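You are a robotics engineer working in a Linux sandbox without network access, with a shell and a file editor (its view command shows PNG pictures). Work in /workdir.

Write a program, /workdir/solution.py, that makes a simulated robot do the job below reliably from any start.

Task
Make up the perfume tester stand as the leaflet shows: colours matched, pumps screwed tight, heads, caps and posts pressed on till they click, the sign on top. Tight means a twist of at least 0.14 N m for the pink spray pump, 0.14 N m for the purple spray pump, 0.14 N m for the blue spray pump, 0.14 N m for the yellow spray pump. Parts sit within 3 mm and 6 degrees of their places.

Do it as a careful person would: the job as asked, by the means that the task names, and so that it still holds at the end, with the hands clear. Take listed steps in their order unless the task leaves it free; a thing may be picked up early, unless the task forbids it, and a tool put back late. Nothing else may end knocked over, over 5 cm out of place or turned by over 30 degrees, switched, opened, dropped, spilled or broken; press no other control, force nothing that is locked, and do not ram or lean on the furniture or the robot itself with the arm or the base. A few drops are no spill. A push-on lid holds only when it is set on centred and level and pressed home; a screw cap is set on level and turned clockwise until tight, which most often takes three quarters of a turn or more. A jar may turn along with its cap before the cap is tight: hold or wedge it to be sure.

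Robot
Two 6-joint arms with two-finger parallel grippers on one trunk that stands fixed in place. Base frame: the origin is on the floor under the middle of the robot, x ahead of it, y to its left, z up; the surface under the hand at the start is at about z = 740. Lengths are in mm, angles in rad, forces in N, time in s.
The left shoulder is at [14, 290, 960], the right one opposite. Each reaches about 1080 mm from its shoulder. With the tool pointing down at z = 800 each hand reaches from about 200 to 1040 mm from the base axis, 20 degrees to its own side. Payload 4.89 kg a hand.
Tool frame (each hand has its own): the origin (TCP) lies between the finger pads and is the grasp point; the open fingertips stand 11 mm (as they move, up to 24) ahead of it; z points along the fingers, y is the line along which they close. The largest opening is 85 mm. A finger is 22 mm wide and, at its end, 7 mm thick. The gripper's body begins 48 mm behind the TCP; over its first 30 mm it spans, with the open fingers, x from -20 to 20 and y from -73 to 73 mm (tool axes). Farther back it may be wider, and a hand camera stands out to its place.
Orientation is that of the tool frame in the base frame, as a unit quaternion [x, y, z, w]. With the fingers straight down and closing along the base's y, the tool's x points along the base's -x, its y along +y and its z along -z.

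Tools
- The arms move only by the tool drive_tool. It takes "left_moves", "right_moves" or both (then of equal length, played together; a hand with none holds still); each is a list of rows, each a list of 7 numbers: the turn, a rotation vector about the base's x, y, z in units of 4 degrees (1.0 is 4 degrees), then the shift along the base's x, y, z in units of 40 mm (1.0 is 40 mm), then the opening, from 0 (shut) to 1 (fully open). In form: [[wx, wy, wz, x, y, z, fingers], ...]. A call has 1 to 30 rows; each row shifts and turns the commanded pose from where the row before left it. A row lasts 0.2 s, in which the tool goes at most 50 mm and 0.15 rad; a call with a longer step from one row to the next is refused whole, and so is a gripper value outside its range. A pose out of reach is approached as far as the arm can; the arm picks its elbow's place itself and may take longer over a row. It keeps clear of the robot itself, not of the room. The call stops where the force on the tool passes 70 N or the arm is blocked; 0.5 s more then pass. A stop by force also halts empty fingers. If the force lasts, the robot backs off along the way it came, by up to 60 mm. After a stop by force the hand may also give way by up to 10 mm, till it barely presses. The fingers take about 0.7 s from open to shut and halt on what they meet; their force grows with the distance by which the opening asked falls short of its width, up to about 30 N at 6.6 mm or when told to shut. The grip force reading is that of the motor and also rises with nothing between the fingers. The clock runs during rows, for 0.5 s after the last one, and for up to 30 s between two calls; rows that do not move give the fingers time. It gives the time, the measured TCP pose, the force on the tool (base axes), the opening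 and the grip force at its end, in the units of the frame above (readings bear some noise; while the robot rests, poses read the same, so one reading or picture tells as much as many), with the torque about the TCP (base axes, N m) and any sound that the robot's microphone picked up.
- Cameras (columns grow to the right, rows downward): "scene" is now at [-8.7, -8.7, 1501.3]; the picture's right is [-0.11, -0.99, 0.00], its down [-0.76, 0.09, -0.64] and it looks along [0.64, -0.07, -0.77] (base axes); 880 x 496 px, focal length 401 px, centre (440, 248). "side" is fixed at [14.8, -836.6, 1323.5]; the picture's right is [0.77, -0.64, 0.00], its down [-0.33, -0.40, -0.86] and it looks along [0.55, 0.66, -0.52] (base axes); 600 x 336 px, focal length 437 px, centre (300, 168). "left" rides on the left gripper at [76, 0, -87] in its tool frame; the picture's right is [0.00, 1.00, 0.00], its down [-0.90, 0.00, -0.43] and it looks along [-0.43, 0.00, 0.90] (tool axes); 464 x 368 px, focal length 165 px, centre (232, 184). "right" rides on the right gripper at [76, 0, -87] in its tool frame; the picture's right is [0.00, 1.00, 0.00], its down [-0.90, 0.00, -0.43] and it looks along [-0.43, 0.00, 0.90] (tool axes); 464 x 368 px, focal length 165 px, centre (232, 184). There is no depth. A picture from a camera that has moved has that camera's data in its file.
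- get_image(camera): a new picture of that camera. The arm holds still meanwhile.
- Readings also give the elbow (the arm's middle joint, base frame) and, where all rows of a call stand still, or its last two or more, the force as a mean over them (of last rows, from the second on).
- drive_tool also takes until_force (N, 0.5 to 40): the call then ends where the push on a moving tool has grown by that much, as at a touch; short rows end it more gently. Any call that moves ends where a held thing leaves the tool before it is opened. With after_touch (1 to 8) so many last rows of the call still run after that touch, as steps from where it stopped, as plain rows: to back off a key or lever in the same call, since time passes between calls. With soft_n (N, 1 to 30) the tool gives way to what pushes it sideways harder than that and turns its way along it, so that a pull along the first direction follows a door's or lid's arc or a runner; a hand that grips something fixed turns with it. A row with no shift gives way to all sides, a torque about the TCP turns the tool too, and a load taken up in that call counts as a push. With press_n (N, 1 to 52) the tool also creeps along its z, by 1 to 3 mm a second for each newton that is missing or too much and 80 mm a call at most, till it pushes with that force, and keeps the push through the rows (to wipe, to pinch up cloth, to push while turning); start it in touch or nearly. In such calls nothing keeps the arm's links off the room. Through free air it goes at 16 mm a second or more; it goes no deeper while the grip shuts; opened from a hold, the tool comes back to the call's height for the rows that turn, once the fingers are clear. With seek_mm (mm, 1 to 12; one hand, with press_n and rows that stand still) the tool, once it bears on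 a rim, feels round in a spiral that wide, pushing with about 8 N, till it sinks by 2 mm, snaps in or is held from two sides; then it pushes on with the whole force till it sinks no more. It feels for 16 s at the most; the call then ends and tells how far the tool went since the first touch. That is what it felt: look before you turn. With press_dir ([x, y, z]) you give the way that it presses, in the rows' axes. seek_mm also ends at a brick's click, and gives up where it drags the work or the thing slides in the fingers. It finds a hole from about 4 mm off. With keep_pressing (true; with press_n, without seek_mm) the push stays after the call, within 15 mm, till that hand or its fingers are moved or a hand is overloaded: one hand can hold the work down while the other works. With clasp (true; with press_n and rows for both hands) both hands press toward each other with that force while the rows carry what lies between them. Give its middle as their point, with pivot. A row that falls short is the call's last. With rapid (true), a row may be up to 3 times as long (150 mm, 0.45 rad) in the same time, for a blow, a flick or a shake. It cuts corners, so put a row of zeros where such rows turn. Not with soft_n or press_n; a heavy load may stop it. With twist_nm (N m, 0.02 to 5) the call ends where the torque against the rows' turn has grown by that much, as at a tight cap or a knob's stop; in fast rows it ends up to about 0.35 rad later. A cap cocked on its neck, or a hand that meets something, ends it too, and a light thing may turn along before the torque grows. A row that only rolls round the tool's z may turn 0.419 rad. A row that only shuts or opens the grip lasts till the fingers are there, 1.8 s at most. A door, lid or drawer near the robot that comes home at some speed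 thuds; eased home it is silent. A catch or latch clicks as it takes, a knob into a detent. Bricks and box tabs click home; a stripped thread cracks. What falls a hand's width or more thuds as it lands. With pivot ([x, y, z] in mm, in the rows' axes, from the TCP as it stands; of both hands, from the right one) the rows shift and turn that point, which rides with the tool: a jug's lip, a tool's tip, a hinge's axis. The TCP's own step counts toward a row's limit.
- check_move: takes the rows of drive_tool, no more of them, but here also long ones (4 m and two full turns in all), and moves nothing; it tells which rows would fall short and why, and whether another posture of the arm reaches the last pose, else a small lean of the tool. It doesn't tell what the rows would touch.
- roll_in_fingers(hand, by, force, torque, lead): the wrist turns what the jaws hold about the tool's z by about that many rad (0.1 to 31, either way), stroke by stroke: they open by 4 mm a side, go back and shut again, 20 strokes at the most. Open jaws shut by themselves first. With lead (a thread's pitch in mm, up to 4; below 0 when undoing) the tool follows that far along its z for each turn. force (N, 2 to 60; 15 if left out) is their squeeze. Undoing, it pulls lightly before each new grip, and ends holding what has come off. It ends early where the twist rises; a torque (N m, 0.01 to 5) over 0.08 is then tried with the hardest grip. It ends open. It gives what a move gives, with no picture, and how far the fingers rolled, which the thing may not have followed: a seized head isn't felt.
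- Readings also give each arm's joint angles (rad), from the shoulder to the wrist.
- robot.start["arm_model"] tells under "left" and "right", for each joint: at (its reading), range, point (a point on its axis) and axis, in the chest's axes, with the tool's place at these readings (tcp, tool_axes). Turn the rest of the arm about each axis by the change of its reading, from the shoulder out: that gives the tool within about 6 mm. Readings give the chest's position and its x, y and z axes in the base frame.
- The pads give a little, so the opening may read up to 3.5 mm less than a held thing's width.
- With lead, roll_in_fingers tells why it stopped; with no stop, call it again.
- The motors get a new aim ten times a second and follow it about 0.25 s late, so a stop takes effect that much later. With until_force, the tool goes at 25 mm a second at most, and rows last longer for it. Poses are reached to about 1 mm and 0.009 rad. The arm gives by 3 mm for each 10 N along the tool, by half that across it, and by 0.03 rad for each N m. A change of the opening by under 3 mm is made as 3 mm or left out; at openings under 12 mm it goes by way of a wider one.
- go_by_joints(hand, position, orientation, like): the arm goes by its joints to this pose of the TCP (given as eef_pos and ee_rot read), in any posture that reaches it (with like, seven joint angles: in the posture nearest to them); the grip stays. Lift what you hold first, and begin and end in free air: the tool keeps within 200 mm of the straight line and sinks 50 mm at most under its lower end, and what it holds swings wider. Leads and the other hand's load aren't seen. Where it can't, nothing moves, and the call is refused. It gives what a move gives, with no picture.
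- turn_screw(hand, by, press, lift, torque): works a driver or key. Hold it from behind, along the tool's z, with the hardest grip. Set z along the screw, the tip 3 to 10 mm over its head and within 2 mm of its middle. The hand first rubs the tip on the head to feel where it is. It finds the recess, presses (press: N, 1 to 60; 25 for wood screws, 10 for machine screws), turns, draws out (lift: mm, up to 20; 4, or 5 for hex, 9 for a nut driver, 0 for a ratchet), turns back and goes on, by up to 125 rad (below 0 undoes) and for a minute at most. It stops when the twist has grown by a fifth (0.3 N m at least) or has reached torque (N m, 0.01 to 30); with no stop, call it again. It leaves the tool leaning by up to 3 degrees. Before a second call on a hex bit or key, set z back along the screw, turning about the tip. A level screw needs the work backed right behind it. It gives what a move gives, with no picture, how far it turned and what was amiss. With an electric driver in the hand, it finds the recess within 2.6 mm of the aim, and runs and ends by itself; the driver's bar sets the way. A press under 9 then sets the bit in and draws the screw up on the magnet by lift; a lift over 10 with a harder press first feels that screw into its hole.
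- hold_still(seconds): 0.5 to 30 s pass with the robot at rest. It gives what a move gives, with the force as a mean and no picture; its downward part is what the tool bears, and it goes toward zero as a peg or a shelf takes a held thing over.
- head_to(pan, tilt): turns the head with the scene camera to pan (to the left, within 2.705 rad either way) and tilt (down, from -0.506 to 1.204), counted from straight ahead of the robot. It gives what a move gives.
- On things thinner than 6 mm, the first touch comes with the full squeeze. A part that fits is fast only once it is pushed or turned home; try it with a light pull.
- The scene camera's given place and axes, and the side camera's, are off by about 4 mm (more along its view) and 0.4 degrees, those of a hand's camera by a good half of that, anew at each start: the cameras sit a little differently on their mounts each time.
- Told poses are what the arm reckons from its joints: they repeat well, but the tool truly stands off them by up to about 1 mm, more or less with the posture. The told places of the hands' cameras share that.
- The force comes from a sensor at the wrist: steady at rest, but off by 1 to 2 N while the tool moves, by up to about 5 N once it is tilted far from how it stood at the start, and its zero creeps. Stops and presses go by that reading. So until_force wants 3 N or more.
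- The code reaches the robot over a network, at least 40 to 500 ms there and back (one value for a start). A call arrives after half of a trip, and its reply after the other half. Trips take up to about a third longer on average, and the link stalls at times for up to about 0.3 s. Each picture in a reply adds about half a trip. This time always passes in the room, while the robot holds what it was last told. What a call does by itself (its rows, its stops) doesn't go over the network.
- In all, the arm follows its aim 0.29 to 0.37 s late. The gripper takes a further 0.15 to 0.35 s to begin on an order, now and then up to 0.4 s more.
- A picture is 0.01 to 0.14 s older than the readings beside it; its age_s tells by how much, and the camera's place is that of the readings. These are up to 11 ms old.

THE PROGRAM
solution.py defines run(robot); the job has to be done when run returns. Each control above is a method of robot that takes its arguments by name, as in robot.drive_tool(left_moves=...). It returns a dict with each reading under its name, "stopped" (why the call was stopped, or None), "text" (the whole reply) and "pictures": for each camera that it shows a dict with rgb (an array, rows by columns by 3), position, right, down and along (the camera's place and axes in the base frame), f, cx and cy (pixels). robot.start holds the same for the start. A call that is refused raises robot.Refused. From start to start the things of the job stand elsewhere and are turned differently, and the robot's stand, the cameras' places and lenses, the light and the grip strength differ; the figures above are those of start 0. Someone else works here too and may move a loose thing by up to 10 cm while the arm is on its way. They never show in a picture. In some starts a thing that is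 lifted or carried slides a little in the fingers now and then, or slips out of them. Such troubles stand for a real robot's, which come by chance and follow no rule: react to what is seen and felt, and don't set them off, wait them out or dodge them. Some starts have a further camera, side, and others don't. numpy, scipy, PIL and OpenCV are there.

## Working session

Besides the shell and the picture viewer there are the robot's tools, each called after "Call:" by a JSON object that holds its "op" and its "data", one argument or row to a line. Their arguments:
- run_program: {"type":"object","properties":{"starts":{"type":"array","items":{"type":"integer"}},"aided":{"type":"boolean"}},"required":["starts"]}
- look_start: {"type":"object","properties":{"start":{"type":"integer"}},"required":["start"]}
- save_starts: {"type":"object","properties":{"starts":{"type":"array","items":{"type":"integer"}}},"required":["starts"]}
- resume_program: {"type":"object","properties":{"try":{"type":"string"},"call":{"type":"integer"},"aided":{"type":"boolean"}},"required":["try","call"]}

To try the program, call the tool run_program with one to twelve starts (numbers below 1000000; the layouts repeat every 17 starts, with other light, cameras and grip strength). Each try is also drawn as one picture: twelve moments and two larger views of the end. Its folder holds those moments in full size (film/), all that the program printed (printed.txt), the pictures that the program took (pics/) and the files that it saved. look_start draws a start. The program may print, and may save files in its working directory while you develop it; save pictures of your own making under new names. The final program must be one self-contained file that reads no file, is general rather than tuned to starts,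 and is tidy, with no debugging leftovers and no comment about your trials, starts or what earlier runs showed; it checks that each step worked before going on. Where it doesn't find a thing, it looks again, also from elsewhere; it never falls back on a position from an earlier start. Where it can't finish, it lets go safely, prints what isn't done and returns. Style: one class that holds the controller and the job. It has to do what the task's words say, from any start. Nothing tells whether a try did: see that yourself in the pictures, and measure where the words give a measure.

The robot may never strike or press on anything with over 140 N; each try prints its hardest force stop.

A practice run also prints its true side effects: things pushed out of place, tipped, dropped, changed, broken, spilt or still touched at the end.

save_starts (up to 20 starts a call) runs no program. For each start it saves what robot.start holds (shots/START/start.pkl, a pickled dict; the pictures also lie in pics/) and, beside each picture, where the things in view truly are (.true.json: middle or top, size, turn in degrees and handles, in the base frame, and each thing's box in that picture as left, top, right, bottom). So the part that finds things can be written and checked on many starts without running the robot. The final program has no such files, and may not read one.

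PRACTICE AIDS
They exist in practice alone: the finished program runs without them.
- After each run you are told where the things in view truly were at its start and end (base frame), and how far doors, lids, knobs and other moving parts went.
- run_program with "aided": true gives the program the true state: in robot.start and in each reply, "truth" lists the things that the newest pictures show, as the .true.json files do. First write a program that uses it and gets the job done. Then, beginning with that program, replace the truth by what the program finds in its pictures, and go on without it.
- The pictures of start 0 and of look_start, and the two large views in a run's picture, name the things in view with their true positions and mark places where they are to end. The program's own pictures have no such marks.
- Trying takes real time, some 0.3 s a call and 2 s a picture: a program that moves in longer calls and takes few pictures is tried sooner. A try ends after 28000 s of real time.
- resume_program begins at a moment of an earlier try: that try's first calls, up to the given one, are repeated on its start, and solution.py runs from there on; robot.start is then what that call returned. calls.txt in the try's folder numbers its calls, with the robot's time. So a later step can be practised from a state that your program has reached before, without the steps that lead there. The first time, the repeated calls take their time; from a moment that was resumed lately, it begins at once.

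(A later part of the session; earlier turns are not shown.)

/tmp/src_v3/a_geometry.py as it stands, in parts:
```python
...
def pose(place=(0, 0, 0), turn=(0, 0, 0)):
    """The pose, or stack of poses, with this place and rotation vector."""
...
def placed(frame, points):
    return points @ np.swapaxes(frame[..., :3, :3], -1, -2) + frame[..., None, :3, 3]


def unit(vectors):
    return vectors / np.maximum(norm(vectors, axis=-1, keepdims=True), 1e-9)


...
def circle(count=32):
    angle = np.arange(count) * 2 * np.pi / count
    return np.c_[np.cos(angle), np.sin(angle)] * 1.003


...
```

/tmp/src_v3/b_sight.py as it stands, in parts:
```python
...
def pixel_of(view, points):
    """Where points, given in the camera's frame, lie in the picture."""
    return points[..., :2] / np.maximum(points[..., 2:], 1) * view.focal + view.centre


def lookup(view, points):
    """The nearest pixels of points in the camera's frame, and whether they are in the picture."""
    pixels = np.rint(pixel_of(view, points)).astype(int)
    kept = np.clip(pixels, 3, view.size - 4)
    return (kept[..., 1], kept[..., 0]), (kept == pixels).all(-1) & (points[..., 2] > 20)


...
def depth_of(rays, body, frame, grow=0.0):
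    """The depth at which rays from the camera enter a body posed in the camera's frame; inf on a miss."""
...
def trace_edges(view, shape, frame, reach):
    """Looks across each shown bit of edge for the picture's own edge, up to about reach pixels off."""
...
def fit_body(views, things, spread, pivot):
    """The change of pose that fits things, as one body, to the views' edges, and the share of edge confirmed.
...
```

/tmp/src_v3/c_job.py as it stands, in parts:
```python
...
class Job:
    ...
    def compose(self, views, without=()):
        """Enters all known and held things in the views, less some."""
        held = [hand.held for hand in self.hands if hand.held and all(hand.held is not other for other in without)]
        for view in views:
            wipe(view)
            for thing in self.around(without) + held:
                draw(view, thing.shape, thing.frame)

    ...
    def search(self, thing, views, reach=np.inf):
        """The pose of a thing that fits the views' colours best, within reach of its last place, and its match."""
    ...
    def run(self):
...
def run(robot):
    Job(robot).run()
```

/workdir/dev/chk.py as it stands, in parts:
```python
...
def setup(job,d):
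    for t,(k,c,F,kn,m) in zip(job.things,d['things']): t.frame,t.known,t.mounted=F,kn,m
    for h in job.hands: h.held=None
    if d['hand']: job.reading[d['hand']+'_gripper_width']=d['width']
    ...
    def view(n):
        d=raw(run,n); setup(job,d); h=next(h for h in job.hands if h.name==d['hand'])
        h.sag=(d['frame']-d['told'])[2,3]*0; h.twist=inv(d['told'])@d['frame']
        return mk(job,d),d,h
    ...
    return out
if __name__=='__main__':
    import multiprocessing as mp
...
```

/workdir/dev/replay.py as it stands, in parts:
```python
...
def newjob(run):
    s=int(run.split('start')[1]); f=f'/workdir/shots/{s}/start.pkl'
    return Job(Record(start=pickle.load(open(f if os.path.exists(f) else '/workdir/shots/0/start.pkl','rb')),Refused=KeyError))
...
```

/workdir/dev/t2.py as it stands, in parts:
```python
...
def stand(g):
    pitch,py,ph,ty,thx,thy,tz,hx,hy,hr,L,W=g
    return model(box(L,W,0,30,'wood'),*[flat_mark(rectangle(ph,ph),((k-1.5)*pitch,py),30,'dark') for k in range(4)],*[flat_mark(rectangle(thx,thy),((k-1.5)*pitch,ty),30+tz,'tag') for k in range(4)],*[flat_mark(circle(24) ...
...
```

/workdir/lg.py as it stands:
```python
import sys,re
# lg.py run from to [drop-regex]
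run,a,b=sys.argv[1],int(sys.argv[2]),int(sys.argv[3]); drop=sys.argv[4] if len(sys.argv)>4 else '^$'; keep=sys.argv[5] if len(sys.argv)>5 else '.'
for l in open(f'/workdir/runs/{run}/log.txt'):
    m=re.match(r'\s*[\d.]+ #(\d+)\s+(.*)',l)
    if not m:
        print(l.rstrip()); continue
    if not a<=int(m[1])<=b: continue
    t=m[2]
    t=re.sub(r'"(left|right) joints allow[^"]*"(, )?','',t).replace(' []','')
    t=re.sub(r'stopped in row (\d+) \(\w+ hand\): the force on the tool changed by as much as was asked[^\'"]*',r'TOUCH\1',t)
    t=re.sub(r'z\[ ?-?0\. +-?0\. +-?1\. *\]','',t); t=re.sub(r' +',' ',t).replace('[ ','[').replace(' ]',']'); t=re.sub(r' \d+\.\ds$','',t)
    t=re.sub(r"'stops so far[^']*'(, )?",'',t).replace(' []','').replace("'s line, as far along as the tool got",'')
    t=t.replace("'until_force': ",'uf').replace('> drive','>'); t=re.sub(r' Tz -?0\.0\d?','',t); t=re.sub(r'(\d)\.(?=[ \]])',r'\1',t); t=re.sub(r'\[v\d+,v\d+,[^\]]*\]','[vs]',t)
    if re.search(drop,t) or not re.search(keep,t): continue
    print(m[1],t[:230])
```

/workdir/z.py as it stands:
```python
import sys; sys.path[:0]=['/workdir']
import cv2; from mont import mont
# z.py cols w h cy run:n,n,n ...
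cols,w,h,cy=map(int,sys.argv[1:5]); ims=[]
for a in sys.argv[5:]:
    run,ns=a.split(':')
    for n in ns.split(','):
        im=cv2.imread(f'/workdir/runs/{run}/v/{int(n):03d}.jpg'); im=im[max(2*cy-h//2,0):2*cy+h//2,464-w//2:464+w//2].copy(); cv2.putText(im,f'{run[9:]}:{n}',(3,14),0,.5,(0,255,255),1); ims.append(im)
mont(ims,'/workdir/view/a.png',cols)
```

View /workdir/view/a.png

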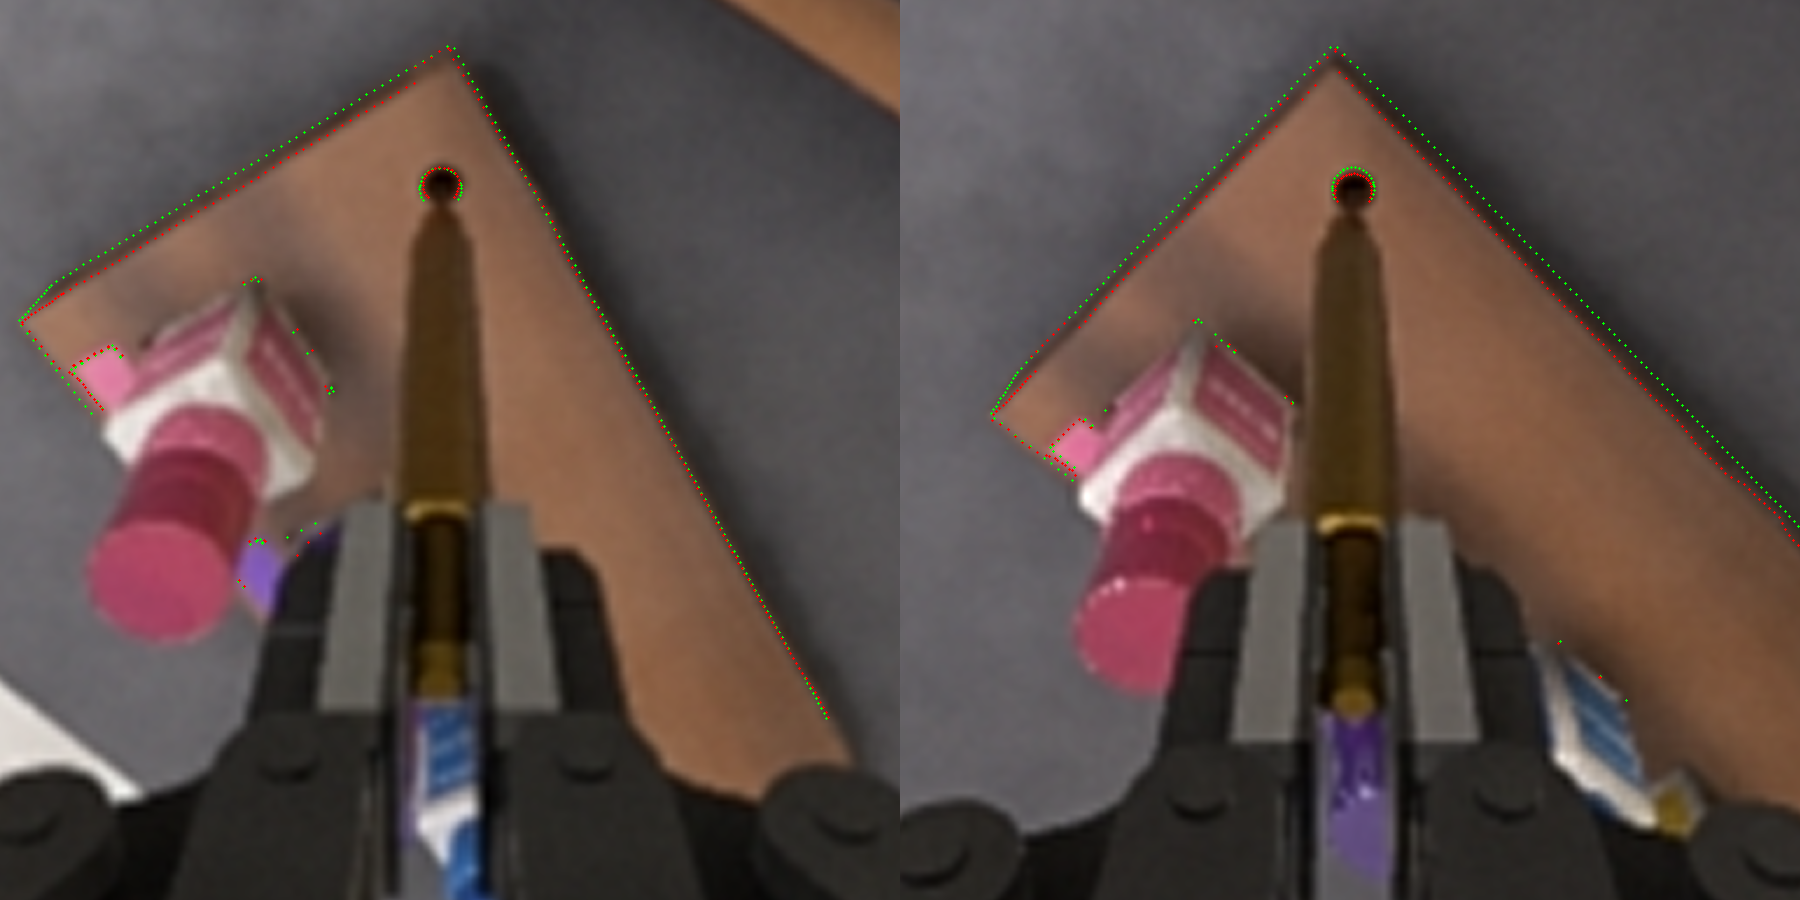

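```bash
cd /workdir && cat dev/replay.py | head -50; ls runs | tr '\n' ' '
```

```text
import sys,pickle,re,time,glob,os; sys.path[:0]=['/workdir','/workdir/src','/workdir/dev']
from data import *
from c_job import *
import c_job
def raw(run,n): return pickle.load(open(f'/workdir/runs/{run}/v/{n:03d}.pkl','rb'))
def mk(job,d):
    rgb=cv2.imdecode(d['png'],1); hand=next((h for h in job.hands if h.name==d['hand']),None)
    v=Record(rgb=rgb,size=np.array(rgb.shape[1::-1]),told=d['told'],frame=d['told'],focal=d['focal'],centre=d['centre'],hand_depth=np.full(rgb.shape[:2],np.inf,'f4'),hand=hand,tool=d['tool'],d=Record(**d))
    wipe(v)
    if hand:
        job.align(v); draw(v,gripper(round(d['width'])),d['tool']); v.hand_depth=v.depth
    g=table_colour(v); G=job.greys.setdefault(d['hand'] or 'scene',[])
    if g is not None: G.append(g)
    sort_colours(v,np.median(G,0) if G else np.full(3,90.))
    return v
def newjob(run):
    s=int(run.split('start')[1]); f=f'/workdir/shots/{s}/start.pkl'
    return Job(Record(start=pickle.load(open(f if os.path.exists(f) else '/workdir/shots/0/start.pkl','rb')),Refused=KeyError))
def groups(run):
    G=[[]]
    for l in open(f'/workdir/runs/{run}/log.txt'):
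        m=re.search(r'look (\d+)',l)
        if m: G[-1].append(int(m[1]))
        elif re.search('search the (leaflet|stand)| calibrate ',l) and G[-1]:
            G.append([])
            if len(G)==5: break
    return G[:4]
def bearings(run,stop=False):
    job=newjob(run); G=groups(run); job.views=[]
    def nxt(*a):
        V=[mk(job,raw(run,n)) for n in G.pop(0)]; job.views+=V; return V
    job.park=lambda h:None; job.look=lambda h=None:nxt()[0]; job.survey=nxt; job.sweep=nxt
    if stop: job.spot_missing=lambda views,*a:setattr(job,'used',views)
    job.get_bearings(); return job
def truth_of(views):
    T={}
    for v in views:
        for t in v.d.truth or []:
            if key_of(t['name']): T.setdefault(key_of(t['name']),true_pose(t))
    return T
def report(job):
    T=truth_of(job.views); bad=[]; E=[]
    for t in job.things:
        if t.frame is None or not t.known: bad.append(t.name+' none'); continue
        if t.kind=='post':
            if abs(t.frame[2,3]-765.5)>2: bad.append(f'post {t.frame[:3,3].round()}')
        F=T.get((t.kind,t.colour))
        if F is None: continue
        e=norm(F[:3,3]-t.frame[:3,3]); a=np.degrees(np.arccos(np.clip(F[:3,2]@t.frame[:3,2],-1,1))); E.append(e)
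        if t.kind=='bottle': a=abs((np.degrees(np.arctan2(*(F[:3,:3].T@t.frame[:3,0])[1::-1]))+45)%90-45)
002_start0 003_start0 004_start0 004_start3 005_start0 006_start0 007_start1 007_start10 007_start14 007_start16 007_start2 007_start3 007_start6 007_start7 008_start0 008_start1 009_start0 010_start1 010_start10 010_start11 010_start12 010_start2 010_start3 010_start4 010_start5 010_start6 010_start7 010_start8 010_start9 011_start3 012_start7 013_start15 013_start2 013_start8 013_start9 014_start15 014_start2 014_start8 014_start9 015_start13 015_start17 015_start18 015_start19 015_start20 015_start21 015_start22 015_start23 015_start24 015_start26 015_start31 015_start33 
```

```bash
cd /workdir && cat > dev/t11.py <<'E'
"""stand / part measurements with variants of edges_in"""
import sys; sys.path[:0]=['/workdir/dev']
from chk import *
import b_sight
def variant(g,both=False):
    def edges_in(view, shape, frame):
        edges = shape.edges
        towards = unit(inv(frame)[:3, 3] - edges[:, 0])
        first, second = (towards * edges[:, 2]).sum(1), (towards * edges[:, 3]).sum(1)
        sharp = (edges[:, 2] * edges[:, 3]).sum(1) < 0.5
        if g is None: edges = edges[(first * second < 0) | (sharp & (np.minimum(first, second) > 0.15))]
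        else: edges = edges[np.where(sharp, np.maximum(first, second) > g, first * second < 0)]
        points = placed(frame, edges[:, 0])
        pixels, shown = lookup(view, points)
        shown &= points[:, 2] < cv2.erode(view.depth, np.ones((3, 3)))[pixels] + 4
        for body in shape.bodies:
            shown &= depth_of(points, body, frame, -0.15) > 1
        return edges[shown]
    return edges_in
VAR=[None,0.0,0.15,0.25]
def go(run):
    job=newjob(run); out=[]; lay=int(run.split('start')[1])%17
    log=open(f'/workdir/runs/{run}/log.txt').read()
    for m in re.finditer(r'look (\d+)\n(?:(?!.*look ).*\n){0,5}?.* sight_seat (\w+) (\w+)',log):
        d=raw(run,int(m[1])); setup(job,d); h=next(h for h in job.hands if h.name==d['hand']); h.sag=0; h.twist=inv(d['told'])@d['frame']; v=mk(job,d)
        if d['held']: h.held=job.things[d['held']]; h.held.frame=d['tool']@d['load']
        job.compose([v],[job.stand]); F=job.stand.frame; res=[]
        p=inv(F)@d['tool'][:,3]; p[2]=30
        for g in VAR:
            b_sight.edges_in=variant(g)
            ch,s=fit_body([v],[job.stand],(1.5,1.5,0,0,0,.005),pose(F[:3,3]))
            res.append((ch@F,s))
        out.append(dict(run=run,n=int(m[1]),kind=m[3],hand=d['hand'],p=p,res=res,held=bool(d['held']),truth=[t['centre'] for t in d['truth'] or [] if 'stand' in t['name']]))
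    return out
if __name__=='__main__':
    import multiprocessing as mp
    with mp.Pool(2) as p: R=p.map(go,[r[5:] for r in sorted(glob.glob('runs/015*'))])
    pickle.dump(R,open('/tmp/t11.pkl','wb'))
    for i,g in enumerate(VAR):
        E={}
        for out in R:
            for o in out:
                ref=np.median([q['res'][i][0]@o['p'] for q in out if abs(q['n']-o['n'])<45],0)
                E.setdefault(o['kind'],[]).append((norm(o['res'][i][0]@o['p']-ref),o['res'][i][1],o['run'][9:],o['n']))
        print('variant',g)
        for k,e in E.items(): print('  ',k,len(e),np.percentile([a[0] for a in e],[50,90,99,100]).round(2),'sup',np.percentile([a[1] for a in e],[0,2,50]).round(2),[(a[2],a[3]) for a in sorted(e)[-3:]])
E
export OMP_NUM_THREADS=1 OPENBLAS_NUM_THREADS=1; time python dev/t11.py
```

```text
variant None
   bottle 148 [0.35 1.   1.23 1.61] sup [0.63 0.83 0.94] [('18', 39), ('18', 37), ('17', 38)]
   pump 192 [0.44 1.39 2.63 3.06] sup [0.62 0.67 0.89] [('19', 98), ('19', 88), ('19', 87)]
   head 142 [0.24 0.58 1.25 1.37] sup [0.76 0.79 0.91] [('20', 84), ('19', 117), ('19', 118)]
   cap 120 [0.22 0.46 0.85 0.99] sup [0.74 0.75 0.91] [('23', 124), ('23', 125), ('23', 126)]
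   post 65 [0.73 1.93 3.39 3.66] sup [0.61 0.63 0.82] [('26', 132), ('23', 131), ('23', 132)]
   sign 30 [0.72 1.59 2.48 2.52] sup [0.65 0.66 0.76] [('18', 140), ('23', 143), ('23', 144)]
variant 0.0
   bottle 148 [0.36 0.99 1.26 1.6 ] sup [0.64 0.84 0.94] [('18', 39), ('18', 37), ('17', 38)]
   pump 192 [0.42 1.39 2.65 3.04] sup [0.62 0.67 0.88] [('19', 98), ('19', 88), ('19', 87)]
   head 142 [0.23 0.52 1.16 1.26] sup [0.75 0.76 0.9 ] [('19', 117), ('20', 84), ('19', 118)]
   cap 120 [0.22 0.42 0.72 0.92] sup [0.74 0.76 0.88] [('13', 149), ('23', 125), ('23', 126)]
   post 65 [0.77 1.18 2.43 3.49] sup [0.61 0.63 0.81] [('19', 155), ('19', 154), ('26', 133)]
   sign 30 [0.76 1.68 2.34 2.36] sup [0.65 0.65 0.77] [('18', 140), ('23', 143), ('23', 144)]
variant 0.15
   bottle 148 [0.36 0.99 1.26 1.6 ] sup [0.64 0.83 0.95] [('18', 39), ('18', 37), ('17', 38)]
   pump 192 [0.43 1.4  2.65 3.03] sup [0.62 0.67 0.89] [('19', 98), ('19', 88), ('19', 87)]
   head 142 [0.24 0.54 1.1  1.21] sup [0.74 0.75 0.91] [('20', 85), ('19', 118), ('20', 84)]
   cap 120 [0.21 0.44 0.73 0.92] sup [0.73 0.75 0.9 ] [('23', 124), ('23', 125), ('23', 126)]
   post 65 [0.79 1.21 1.67 1.71] sup [0.63 0.75 0.89] [('19', 153), ('19', 155), ('19', 154)]
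   sign 30 [0.79 1.94 2.4  2.42] sup [0.66 0.66 0.76] [('18', 140), ('23', 143), ('23', 144)]
variant 0.25
   bottle 148 [0.34 1.   1.26 1.58] sup [0.66 0.83 0.95] [('18', 39), ('18', 37), ('17', 38)]
   pump 192 [0.43 1.41 2.65 3.02] sup [0.62 0.67 0.89] [('19', 98), ('19', 88), ('19', 87)]
   head 142 [0.24 0.52 1.12 1.2 ] sup [0.74 0.75 0.91] [('20', 85), ('19', 118), ('20', 84)]
   cap 120 [0.21 0.42 0.68 0.92] sup [0.73 0.75 0.9 ] [('23', 125), ('13', 149), ('23', 126)]
   post 65 [0.8  1.23 1.69 1.73] sup [0.69 0.76 0.89] [('19', 153), ('19', 155), ('19', 154)]
   sign 30 [0.75 1.67 2.63 2.71] sup [0.66 0.67 0.76] [('18', 140), ('23', 143), ('23', 144)]
real	1m1.881s
user	1m52.676s
sys	0m3.397s
```

```bash
cd /workdir && python lg.py 015_start19 150 260 '^>|best_fit|search' | cut -c1-200 | head -120
```

```text
150 look 50
150 measure the stand [v50] [1.50,1.50,0,0,0,0.01] -> 0.95 d[0.9 0.47 0] r[-0 0 0.13] [662.56 -50.11 740]y-90.2
150 below yellow bottle sup 0.83
150 sight_seat yellow pump [0.83 -0.75 -0]
152 look 51
152 measure the stand [v51] [1.50,1.50,0,0,0,0.01] -> 0.95 d[-0.36 0.08 -0] r[0 0 0.04] [662.2 -50.03 740]y-90.1
152 below yellow bottle sup 0.78
152 sight_seat yellow pump [0.82 -0.86 -0]
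155 lower right [638.75 -155.83 820]y74.9 -> 9.37
155 release right
157 screw yellow pump
157 from_above yellow pump 4 42
160 look 52
160 measure the stand [v52] [1.50,1.50,0,0,0,0.01] -> 0.93 d[0.54 -0.99 -0] r[-0 0 -0.06] [662.74 -51.02 740]y-90.2
160 below yellow bottle sup 0.89
160 sight_seat yellow pump [-0.67 -0.3 0]
160 inspect yellow pump h 6.71
167 release right
169 look 53
169 measure the stand [v53] [1.50,1.50,0,0,0,0.01] -> 0.92 d[0 -0.07 -0] r[0 0 -0.02] [662.75 -51.09 740]y-90.2
169 below yellow bottle sup 0.85
169 sight_seat yellow pump [0.12 -0.52 0]
169 inspect yellow pump h -0.12
169 advance blue pump plan(blue pump left RELAY cost=10.9 w=4.3 lean=-90 at=[542.23 31.15 769.59]y-110.2)
169 fetch plan(blue pump left RELAY cost=10.9 w=4.3 lean=-90 at=[542.23 31.15 769.59]y-110.2)
169 park right
172 look 54
172 measure pink pump [v54] [2.50,2.50,0,0,0,0.05] -> 0.53 d[-0.71 0.34 0] r[-0 0 0.67] [556.9 -41.12 754.59]z[0.15 0.99 -0]y81.5
172 sight blue pump left -> True
175 look 55
175 measure pink pump [v55] [2.50,2.50,0,0,0,0.05] -> 0.00 d[0 0 0] r[0 0 0] [556.9 -41.12 754.59]z[0.15 0.99 -0]y81.5
175 sight blue pump left -> True
180 look 56
181 set_down left
183 look 57
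186 release left
188 advance blue pump plan(blue pump left cost=4.9 w=29.4 lean=-45 at=[541.49 275.73 766.94]z[-0.57 -0.34 -0.75]y31.1)
188 fetch plan(blue pump left cost=4.9 w=29.4 lean=-45 at=[541.49 275.73 766.94]z[-0.57 -0.34 -0.75]y31.1)
190 look 58
190 sight blue pump left -> True
193 look 59
193 sight blue pump left -> True
198 look 60
199 insert left [638.61 -85.99 820]y-15.2
201 look 61
201 measure the stand [v61] [1.50,1.50,0,0,0,0.01] -> 0.42 d[0.97 0.94 0] r[0 0 -0.14] [663.71 -50.15 740]y-90.4
201 !! insert RuntimeError("the stand isn't where it was")
201 !! advance RuntimeError("the stand isn't where it was")
201 recover 
202 advance blue pump None
202 locate the stand
202 park left
205 look 62
207 look 63
209 look 64
211 look 65
211 measure the stand [vs] [4,4,0,0,0,0.05] -> 0.89 d[-0.72 1.44 0] r[-0 -0 -0.22] [662.1 -50.65 740]y-90.1
211 advance blue pump None
211 insert left [638.02 -85.6 820]y-15.1
211 park right
214 look 66
214 measure the stand [v66] [1.50,1.50,0,0,0,0.01] -> 0.42 d[1.31 0.63 0] r[0 0 -0.13] [663.41 -50.02 740]y-90.3
214 !! insert RuntimeError("the stand isn't where it was")
214 !! advance RuntimeError("the stand isn't where it was")
214 recover 
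215 advance blue pump None
215 locate the stand
215 park left
218 look 67
220 look 68
222 look 69
224 look 70
224 measure the stand [vs] [4,4,0,0,0,0.05] -> 0.89 d[-0 2.26 0] r[-0 -0 0.13] [662.28 -50.74 740]y-90.1
224 advance blue pump None
224 set_down left
224 park right
227 look 71
230 release left
232 advance blue pump plan(blue pump left cost=10.4 w=29.4 lean=-45 at=[543.7 274.69 766.94]z[-0.58 -0.33 -0.75]y29.5)
232 fetch plan(blue pump left cost=10.4 w=29.4 lean=-45 at=[543.7 274.69 766.94]z[-0.58 -0.33 -0.75]y29.5)
234 look 72
234 sight blue pump left -> True
237 look 73
237 sight blue pump left -> True
242 look 74
243 insert left [638.23 -85.71 820]y-15.1
245 look 75
245 measure the stand [v75] [1.50,1.50,0,0,0,0.01] -> 0.36 d[1.18 0.9 0] r[-0 0 -0.02] [663.45 -49.84 740]y-90.1
245 !! insert RuntimeError("the stand isn't where it was")
245 !! advance RuntimeError("the stand isn't where it was")
245 recover 
246 advance blue pump None
246 locate the stand
248 look 76
250 look 77
252 look 78
254 look 79
254 measure the stand [vs] [4,4,0,0,0,0.05] -> 0.69 d[-1.61 -0.87 -0] r[-0 -0 -0.23] [661.22 -50.51 740]y-90.1
254 advance blue pump None
254 insert left [637.14 -85.46 820]y-15.1
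256 look 80
256 measure the stand [v80] [1.50,1.50,0,0,0,0.01] -> 0.82 d[-1.15 0.55 -0] r[0 -0 -0.19] [660.07 -49.96 740]y-90.3
256 below blue bottle sup 0.80
256 sight_seat blue pump [0.34 -0.63 0]
258 look 81
258 measure the stand [v81] [1.50,1.50,0,0,0,0.01] -> 0.80 d[-0.06 -0.13 -0] r[0 -0 -0.01] [660.01 -50.09 740]y-90.3
258 below blue bottle sup 0.75
258 sight_seat blue pump [0.35 -0.64 0]
```

```bash
cd /workdir && python z.py 3 640 560 200 015_start19:61,75,80,87 015_start18:140 015_start23:143; python lg.py 015_start19 256 360 '^>|best_fit|search' 'measure the stand|!!|lower|advance' | cut -c1-170 | head -70
```

```text
256 measure the stand [v80] [1.50,1.50,0,0,0,0.01] -> 0.82 d[-1.15 0.55 -0] r[0 -0 -0.19] [660.07 -49.96 740]y-90.3
258 measure the stand [v81] [1.50,1.50,0,0,0,0.01] -> 0.80 d[-0.06 -0.13 -0] r[0 -0 -0.01] [660.01 -50.09 740]y-90.3
261 lower left [636.16 -85.59 820]y-15.3 -> 9.21
265 measure the stand [v82] [1.50,1.50,0,0,0,0.01] -> 0.90 d[1.61 -0.63 0] r[-0 0 0.09] [661.62 -50.72 740]y-90.2
274 measure the stand [v83] [1.50,1.50,0,0,0,0.01] -> 0.93 d[-0.46 0.18 -0] r[-0 0 -0.06] [661.16 -50.54 740]y-90.3
274 advance pink pump plan(pink pump left cost=19.4 w=29.4 lean=-75 at=[554.85 -19.46 774.19]z[0.21 -0.29 -0.93]y81.5)
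287 measure the stand [v87] [1.50,1.50,0,0,0,0.01] -> 0.88 d[-1.14 2.22 -0] r[-0 -0 0.04] [660.01 -48.32 740]y-90.3
289 measure the stand [v88] [1.50,1.50,0,0,0,0.01] -> 0.88 d[-0.04 -0.09 -0] r[0 0 0.02] [659.98 -48.41 740]y-90.2
292 lower left [636.91 55.97 820]y-75.2 -> 8.44
296 measure the stand [v89] [1.50,1.50,0,0,0,0.01] -> 0.75 d[0.57 -2.24 0] r[0 -0 -0.08] [660.54 -50.65 740]y-90.3
305 measure the stand [v90] [1.50,1.50,0,0,0,0.01] -> 0.87 d[-0.18 -0.29 0] r[-0 -0 -0.02] [660.36 -50.93 740]y-90.3
305 advance purple pump plan(purple pump right RELAY cost=15.2 w=4.3 lean=-105 at=[772.81 -209.9 771.39]z[0 -0.36 -0.93]y-45.6)
324 advance purple pump plan(purple pump left cost=5.7 w=29.4 lean=-45 at=[529.75 358.91 766.94]z[0.06 -0.66 -0.75]y95.6)
338 measure the stand [v98] [1.50,1.50,0,0,0,0.01] -> 0.95 d[-0.98 1 -0] r[0 -0 -0.02] [659.38 -49.93 740]y-90.4
340 measure the stand [v99] [1.50,1.50,0,0,0,0.01] -> 0.93 d[0.23 -0.06 0] r[0 0 0.08] [659.61 -49.99 740]y-90.3
343 lower left [636.8 -15.8 820]y-0.3 -> 10.26
347 measure the stand [v100] [1.50,1.50,0,0,0,0.01] -> 0.89 d[1.68 -0.53 0] r[-0 0 0.02] [661.29 -50.52 740]y-90.3
356 measure the stand [v101] [1.50,1.50,0,0,0,0.01] -> 0.96 d[-0.55 0.01 -0] r[-0 -0 -0.06] [660.74 -50.51 740]y-90.3
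356 advance pink head plan(pink head right cost=3.8 w=15.8 lean=-0 at=[573.58 -398.94 767.28]y-41.3)
```

View /workdir/view/a.png

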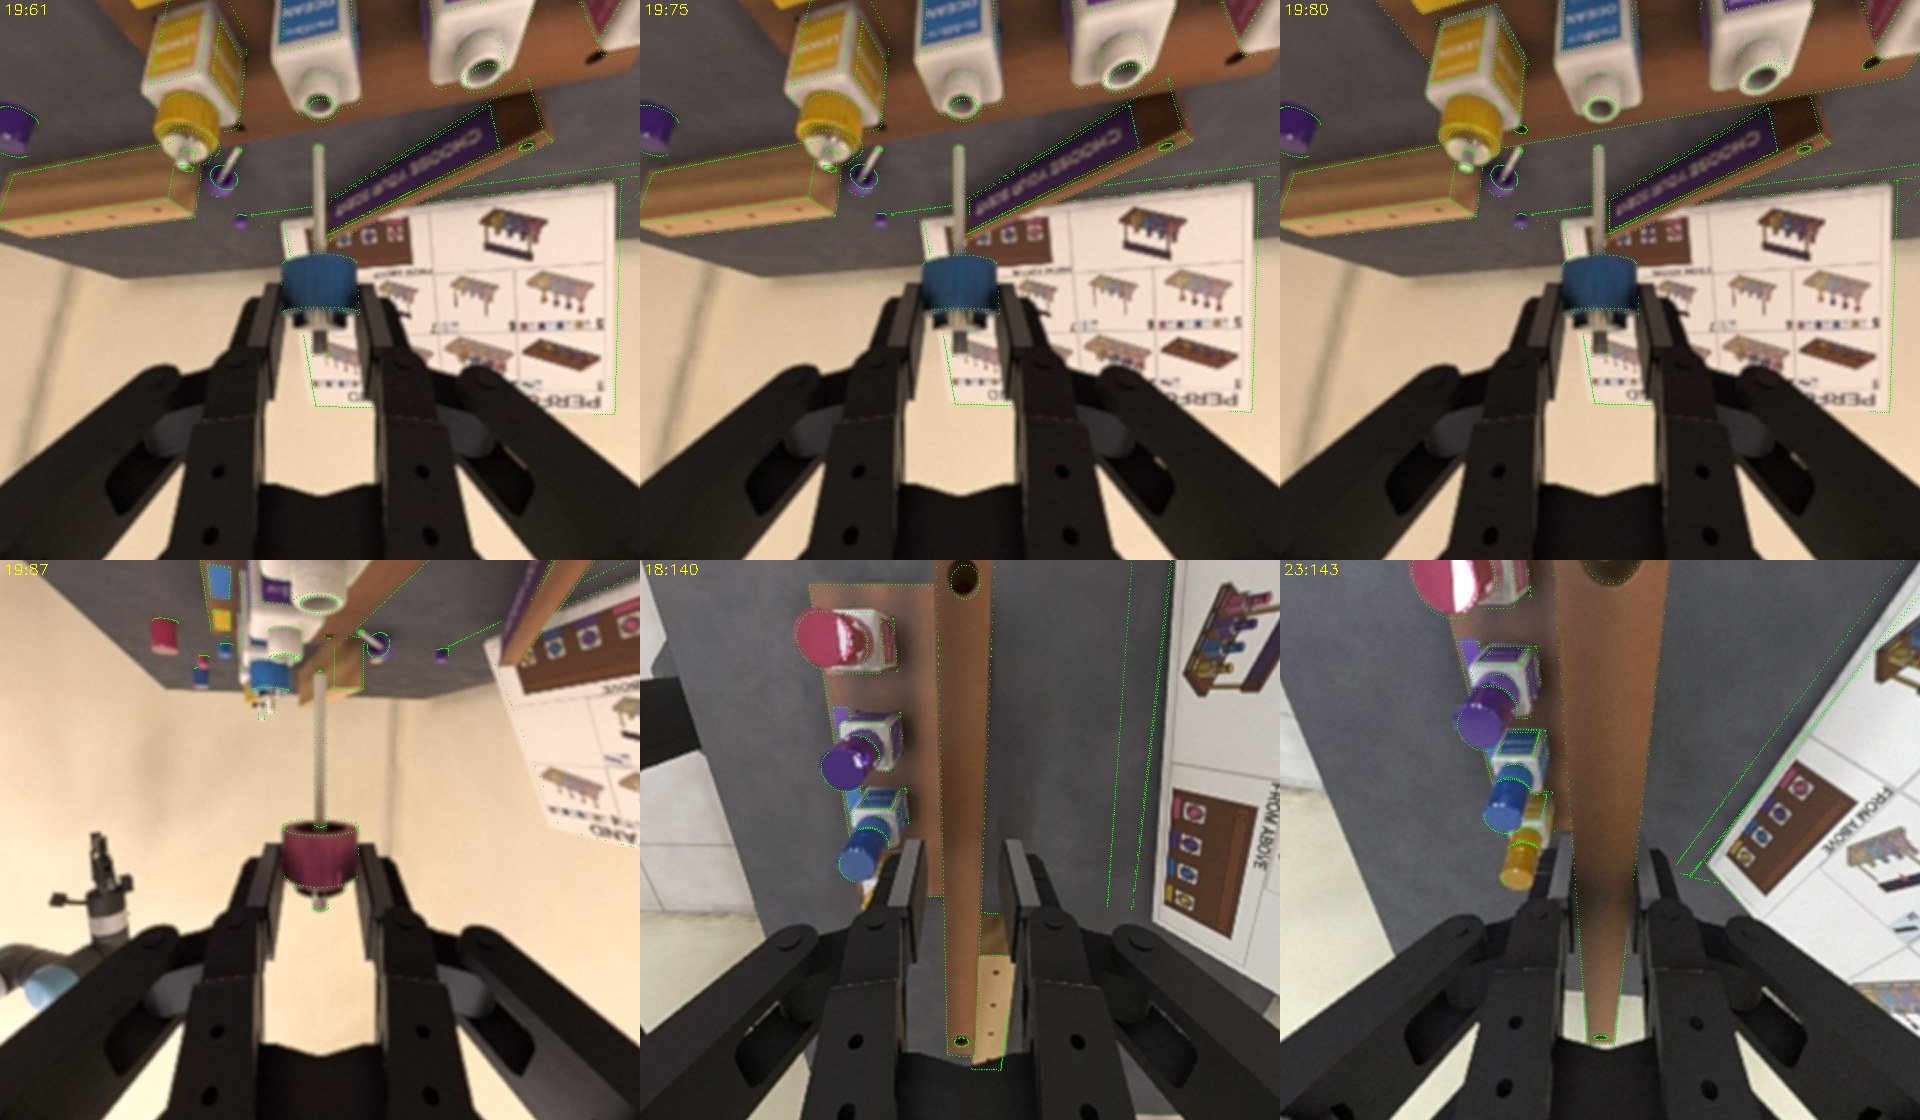

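```bash
cd /workdir && cat > dev/t10.py <<'E'
import sys; sys.path[:0]=['/workdir/dev']
from chk import *
import b_sight
ims=[]; Z=int(sys.argv[1]); c=np.array([float(a) for a in sys.argv[2].split(',')]); W,H=map(int,sys.argv[3].split(','))
for a in sys.argv[4:]:
    run,n=a.split(':'); n=int(n)
    job=newjob(run); d=raw(run,n); setup(job,d); h=next(h for h in job.hands if h.name==d['hand']); h.twist=inv(d['told'])@d['frame']
    v=mk(job,d)
    if d['held']: h.held=job.things[d['held']]; h.held.frame=d['tool']@d['load']
    job.compose([v],[job.stand])
    C=inv(v.frame)@job.stand.frame
    tr=trace_edges(v,job.stand.shape,C,4)
    px=pixel_of(v,placed(C,tr.points))
    M=np.array([[Z,0,W/2-Z*c[0]],[0,Z,H/2-Z*c[1]]],float); im=cv2.warpAffine(v.rgb[...,::-1].copy(),M,(W,H),flags=cv2.INTER_CUBIC)
    for p,q,w in zip(px,tr.pixels,tr.weight):
        cv2.circle(im,tuple(np.int32(p*Z+M[:,2])),1,(0,255,0),-1)
        if w>0.05: cv2.circle(im,tuple(np.int32(q*Z+M[:,2])),1,(0,255,255),-1)
    ims.append(im); print(job.stand.frame[:3,3],[t['centre'] for t in d['truth'] if 'stand' in t['name']])
cv2.imwrite('view/a.png',np.vstack(ims))
E
OMP_NUM_THREADS=1 python dev/t10.py 4 270,70 1600,560 015_start19:61 015_start19:80
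```

```text
[662.75 -51.09 740.  ] [[662.0, -50.0, 755.0]]
[661.22 -50.51 740.  ] [[662.0, -50.0, 755.0]]
```

View /workdir/view/a.png

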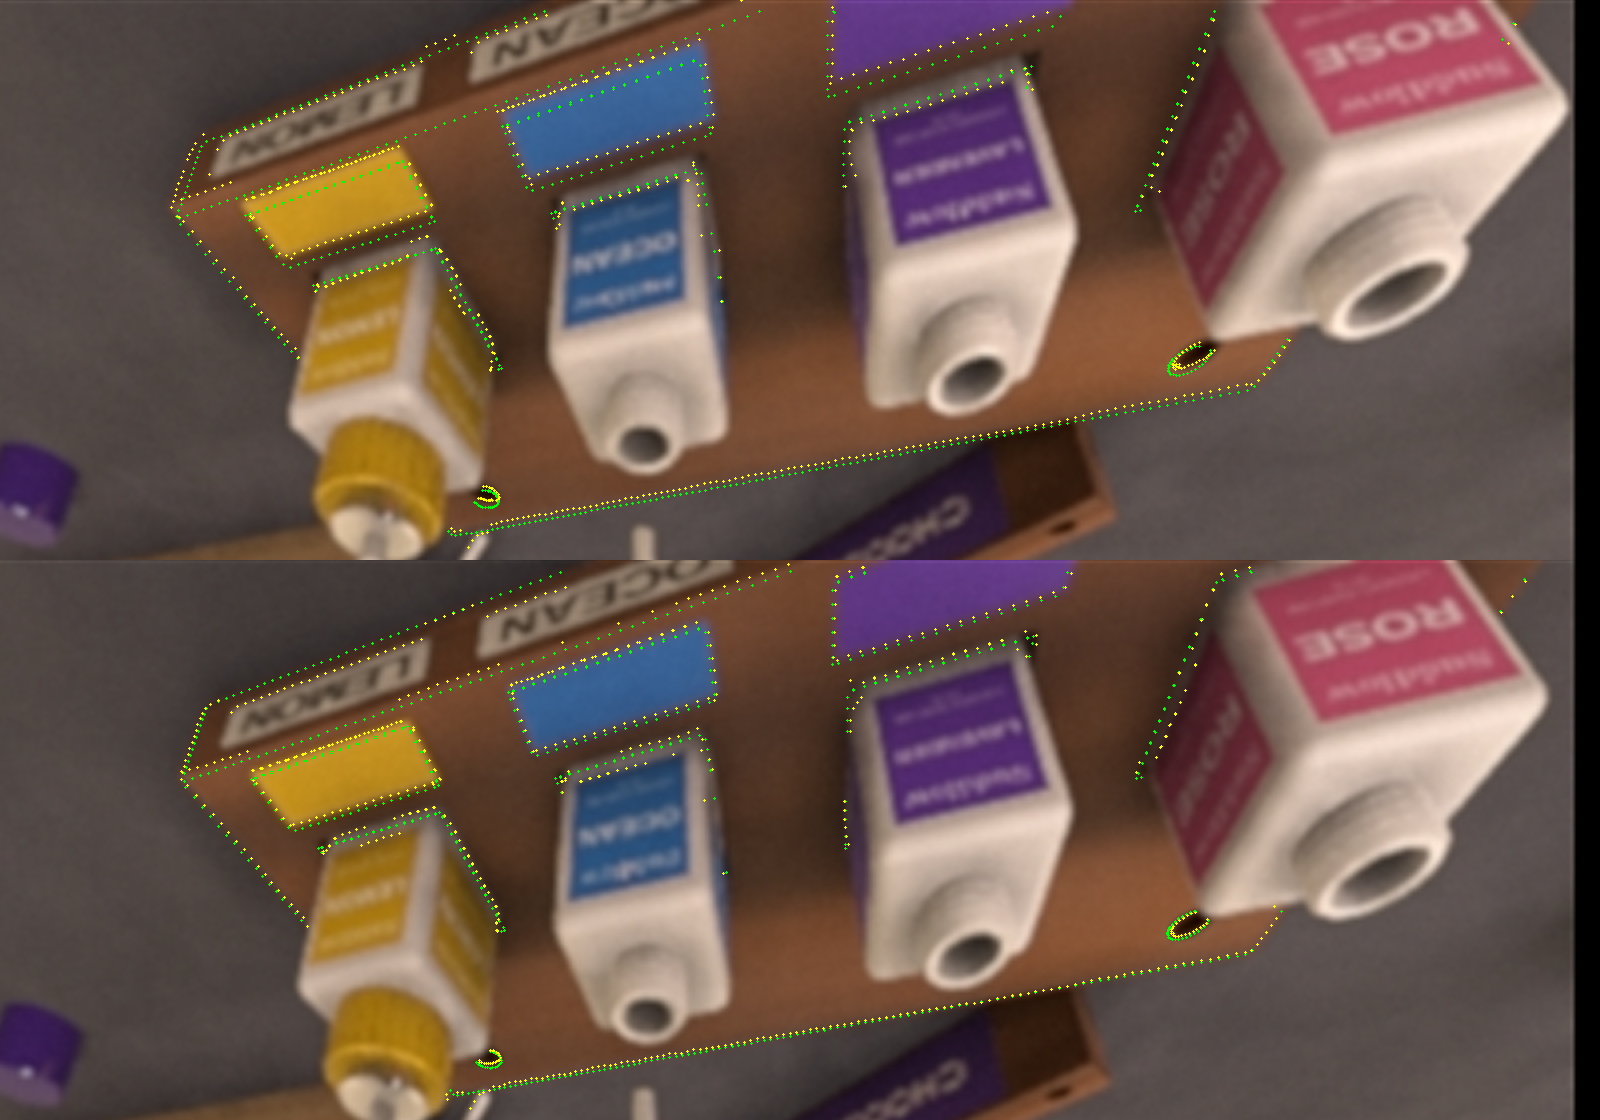

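```bash
cd /workdir && cat > dev/taps.py <<'E'
import sys,re,glob,collections
T=collections.defaultdict(list)
for f in sorted(glob.glob(f'/workdir/runs/{sys.argv[1]}*/log.txt')):
    kind=None; cur=None
    for l in open(f):
        m=re.search(r' advance \w+ (\w+)',l)
        if m and '!!' not in l: kind=m[1]
        if re.search(r'#\d+ +insert ',l): cur=[]; T[kind].append((f.split('start')[1][:-8],cur))
        m=re.search(r' lower .* -> (-?[\d.]+)',l)
        if m: cur.append(round(float(m[1]),1))
for k,v in T.items():
    print(k,collections.Counter(len(c) for s,c in v))
    if k in sys.argv[2:]: print('  ',[(s,c) for s,c in v])
E
python dev/taps.py 015 post sign; python dev/taps.py 014 post;  python dev/taps.py 010 post
```

```text
bottle Counter({1: 48, 22: 2, 0: 1})
pump Counter({1: 47, 0: 7})
head Counter({1: 44, 0: 1})
cap Counter({1: 29, 2: 11})
post Counter({1: 19, 22: 2, 17: 1})
   [('13', [0.5]), ('13', [0.6]), ('17', [0.2]), ('17', [-0.1]), ('18', [0.1]), ('18', [0.6]), ('19', [0.5]), ('19', [1.1]), ('21', [0.4]), ('21', [0.1]), ('22', [0.4]), ('22', [0.3]), ('23', [19.2, 19.0, 19.1, 19.2, 19.1, 19.1, 18.9, 18.7, 18.7, 18.9, 19.0, 18.8, 18.6, 18.6, 18.7, 18.6, -0.1]), ('23', [-2.5]), ('24', [0.1]), ('24', [0.7]), ('26', [18.7, 18.7, 18.8, 18.7, 18.7, 18.5, 18.6, 18.6, 18.5, 18.4, 18.4, 18.2, 18.4, 18.2, 18.2, 18.1, 18.3, 18.3, 18.1, 18.0, 17.9, 18.0]), ('26', [18.1, 17.9, 18.0, 17.8, 18.1, 17.9, 17.9, 18.0, 17.7, 17.8, 17.8, 17.7, 17.8, 17.7, 17.8, 17.7, 17.6, 17.5, 17.4, 17.4, 17.5, 17.5]), ('26', [-0.1]), ('26', [1.0]), ('31', [0.5]), ('31', [0.2])]
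sign Counter({1: 7, 2: 2, 3: 1, 0: 1})
   [('13', [21.9, -0.5]), ('17', [19.3, 21.9, -0.4]), ('18', [-0.5]), ('19', [-0.3]), ('21', [-0.4]), ('22', [-0.4]), ('23', []), ('23', [20.8, -0.7]), ('24', [1.8]), ('26', [-0.5]), ('31', [-0.3])]
bottle Counter({1: 16})
pump Counter({1: 46, 0: 2, 22: 1})
head Counter({1: 4})
cap Counter({1: 4})
post Counter({2: 1, 1: 1})
   [('8', [19.4, 0.6]), ('8', [0.6])]
sign Counter({2: 1})
None Counter({1: 118, 8: 5, 3: 2, 5: 2, 0: 2, 2: 1})
```

```bash
cd /workdir && python lg.py 015_start13 376 395 'search' | cut -c1-190; python lg.py 015_start22 190 232 'search|^> ' | cut -c1-190
```

```text
376 look 105
376 best_fit pink head [v105] sup 0.40 col 0.66 d[0.13 -0.08 -2.33] r[-0 -0.01 -0]
376 measure the stand [v105] [1.50,1.50,0,0,0,0.01] -> 0.87 d[-0.67 0.16 -0] r[-0 0 0.03] [433.84 -110.22 740]y-91.2
376 below pink pump sup 0.54
376 sight_seat pink head [0.16 0.26 0]
377 > r 2 [412.7, -4.3, 919.3] F [0.2, -0.1, 0.1] w 15.6 41.0
378 look 106
378 best_fit pink head [v106] sup 0.39 col 0.62 d[0.08 0.03 -2.21] r[0.01 -0.01 -0]
378 measure the stand [v106] [1.50,1.50,0,0,0,0.01] -> 0.89 d[-0.25 0.26 -0] r[-0 0 -0.03] [433.59 -109.96 740]y-91.2
378 below pink pump sup 0.50
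378 sight_seat pink head [0.05 0.12 0]
379 > r 3 {uf4} [411.8, -5.1, 915.1] F [-0.3, -0.3, 0.3] w 15.6 40.8
380 > r 8 {uf4} [412.0, -4.6, 887.1] F [-0.1, -0.4, -0.2] w 15.6 40.9
381 > r 11 {uf4} [412.7, -4.7, 879.6] F [0.0, 0.3, 0.2] w 15.6 40.7 ["TOUCH10"]
381 lower right [411.85 -4.36 848]y43.8 -> 5.25
382 > r 3 [412.8, -4.6, 879.5] F [-1.1, -0.6, 5.0] w 15.6 41.1
383 > r 3 [412.6, -4.4, 878.3] F [-1.7, -1.7, 10.8] w 15.6 40.7
384 > r 3 [412.5, -4.3, 875.2] F [-1.5, -1.4, 9.9] w 15.6 40.5 ['heard: snap']
385 > r 1 [412.2, -5.1, 875.1] F [0.1, 0.0, 0.4] w 15.6 40.9
385 push right 6.25 30 -> True
385 release right
386 > r 2 [412.1, -5.2, 875.6] F [0.2, 0.3, 0.1] w 25.3 0.1
387 > r 4 [412.0, -5.2, 921.0] F [-0.1, -0.4, -0.4] w 25.3 0.0
388 look 107
388 measure the stand [v107] [1.50,1.50,0,0,0,0.01] -> 0.92 d[0.1 -0.04 -0] r[-0 0 0] [433.69 -110 740]y-91.2
388 below pink pump sup 0.54
388 sight_seat pink head [1.1 -0.31 0]
388 best_fit pink head [v107] sup 0.90 col 0.12 d[0.08 -0.06 0.34] r[-0 -0 0]
388 inspect pink head h 0.34
388 advance purple head plan(purple head right cost=3.0 w=15.8 lean=-0 at=[837.94 -332.68 767.28]y88.4)
388 fetch plan(purple head right cost=3.0 w=15.8 lean=-0 at=[837.94 -332.68 767.28]y88.4)
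389 > r 16 [838.5, -333.0, 866.1] F [0.4, -0.4, 0.1] w 25.3 0.1
390 look 108
390 best_fit purple head [v108] sup 0.77 col 0.79 d[-0.55 0.31 -0] r[0 -0 -0.04]
390 sight purple head right -> True
391 > r 3 {uf5} [838.2, -332.0, 856.2] F [-0.2, -0.3, -0.2] w 25.3 0.0
392 > r 13 {uf5} [838.0, -332.7, 796.2] F [0.0, 0.0, 0.2] w 25.3 0.0
393 look 109
393 best_fit purple head [v109] sup 0.72 col 0.86 d[-0.2 -0.17 -0] r[0 -0 -0.03]
393 sight purple head right -> True
394 > r 2 {uf5} [837.2, -332.3, 791.1] F [0.1, 0.2, 0.6] w 25.3 0.0
395 > r 5 {uf5} [837.1, -332.4, 771.0] F [-0.2, -0.4, 0.1] w 25.3 0.1
191 lower right [547.33 30.92 820]y41.0 -> 11.08
191 release right
193 screw purple pump
193 from_above purple pump 4 42
195 look 61
195 measure the stand [v61] [1.50,1.50,0,0,0,0.01] -> 0.96 d[-0.48 -1.05 0] r[-0 -0 -0.05] [582.89 9.14 740]y-64.0
195 below purple bottle sup 0.85
195 sight_seat purple pump [-0.39 -1.22 0]
195 best_fit purple pump [v61] sup 0.69 col 0.12 d[0.22 -0.22 7.41] r[-0 -0 0]
195 inspect purple pump h 7.41
202 release right
204 look 62
204 measure the stand [v62] [1.50,1.50,0,0,0,0.01] -> 0.83 d[-0.23 -0.06 -0] r[0 -0 -0.05] [582.65 9.08 740]y-64.1
204 below purple bottle sup 0.98
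204 sight_seat purple pump [0.4 -0 0]
204 best_fit purple pump [v62] sup 0.71 col -0.03 d[-0.39 -0.08 0.36] r[0 -0 0.01]
204 inspect purple pump h 0.36
204 advance blue pump plan(blue pump right cost=5.7 w=29.4 lean=-45 at=[472.66 -496.1 767.32]z[0.04 0.71 -0.71]y-93.6)
204 fetch plan(blue pump right cost=5.7 w=29.4 lean=-45 at=[472.66 -496.1 767.32]z[0.04 0.71 -0.71]y-93.6)
206 look 63
206 best_fit blue pump [v63] sup 0.72 col 0.75 d[1.65 2.15 0] r[-0 0 3.37]
206 sight blue pump right -> True
209 look 64
209 best_fit blue pump [v64] sup 0.76 col 0.78 d[-0.47 0.32 0] r[-0 0 0.28]
209 sight blue pump right -> True
214 look 65
214 best_fit blue pump [v65] sup 0.29 col 0.74 d[-0.43 0.33 -0] r[0 0 0.06]
215 insert right [576.36 -32.89 820]y25.9
217 look 66
217 best_fit blue pump [v66] sup 0.37 col 0.21 d[0.3 -0.59 0.17] r[-0.15 -0.06 -0.01]
217 !! insert RuntimeError('it sits askew in the fingers')
217 !! advance RuntimeError('it sits askew in the fingers')
217 recover 
218 advance blue pump None
218 insert right [576.36 -32.89 820]y25.9
220 look 67
220 best_fit blue pump [v67] sup 0.40 col 0.23 d[0.33 -0.64 0.18] r[-0.15 -0.06 -0.01]
220 !! insert RuntimeError('it sits askew in the fingers')
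220 !! advance RuntimeError('it sits askew in the fingers')
220 recover 
221 advance blue pump None
221 set_down right
223 look 68
223 best_fit blue pump [v68] sup 0.44 col 0.83 d[-0.92 0.15 -1.8] r[0 0.04 0.18]
226 release right
228 advance blue pump plan(blue pump right cost=7.5 w=29.4 lean=-45 at=[506.67 -422.57 766.94]z[-0.12 0.65 -0.75]y-79.8)
228 fetch plan(blue pump right cost=7.5 w=29.4 lean=-45 at=[506.67 -422.57 766.94]z[-0.12 0.65 -0.75]y-79.8)
230 look 69
230 best_fit blue pump [v69] sup 0.73 col 0.79 d[1.08 -1.79 0] r[-0 -0 -0.97]
230 sight blue pump right -> True
```

```bash
cd /workdir && grep -n "askew" runs/015_start13/log.txt | cut -c1-100; grep -n "askew" -B3 runs/015_start13/log.txt | cut -c1-160 | head; python z.py 4 400 400 190 015_start22:64,65,66,68 015_start13:103,104,105,106
```

```text
772:1130.4 #403  !! insert RuntimeError('it sits askew in the fingers')
773:1130.4 #403 !! advance RuntimeError('it sits askew in the fingers')
769-1129.0 #402   > drive r 2  [412.5, -74.3, 919.8] F [-0.4, -0.2, 0.0] Tz 0.0 w 15.2 40.7 ["right joints allow a turn about the tool's z of: [3.316, -2.793]"]
770-1130.4 #403   look 112
771-1130.4 #403   best_fit purple head [v112] sup 0.41 col 0.27 d[ 0.05 -0.01 -2.52] r[ 0. -0. -0.]
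772:1130.4 #403  !! insert RuntimeError('it sits askew in the fingers')
773:1130.4 #403 !! advance RuntimeError('it sits askew in the fingers')
```

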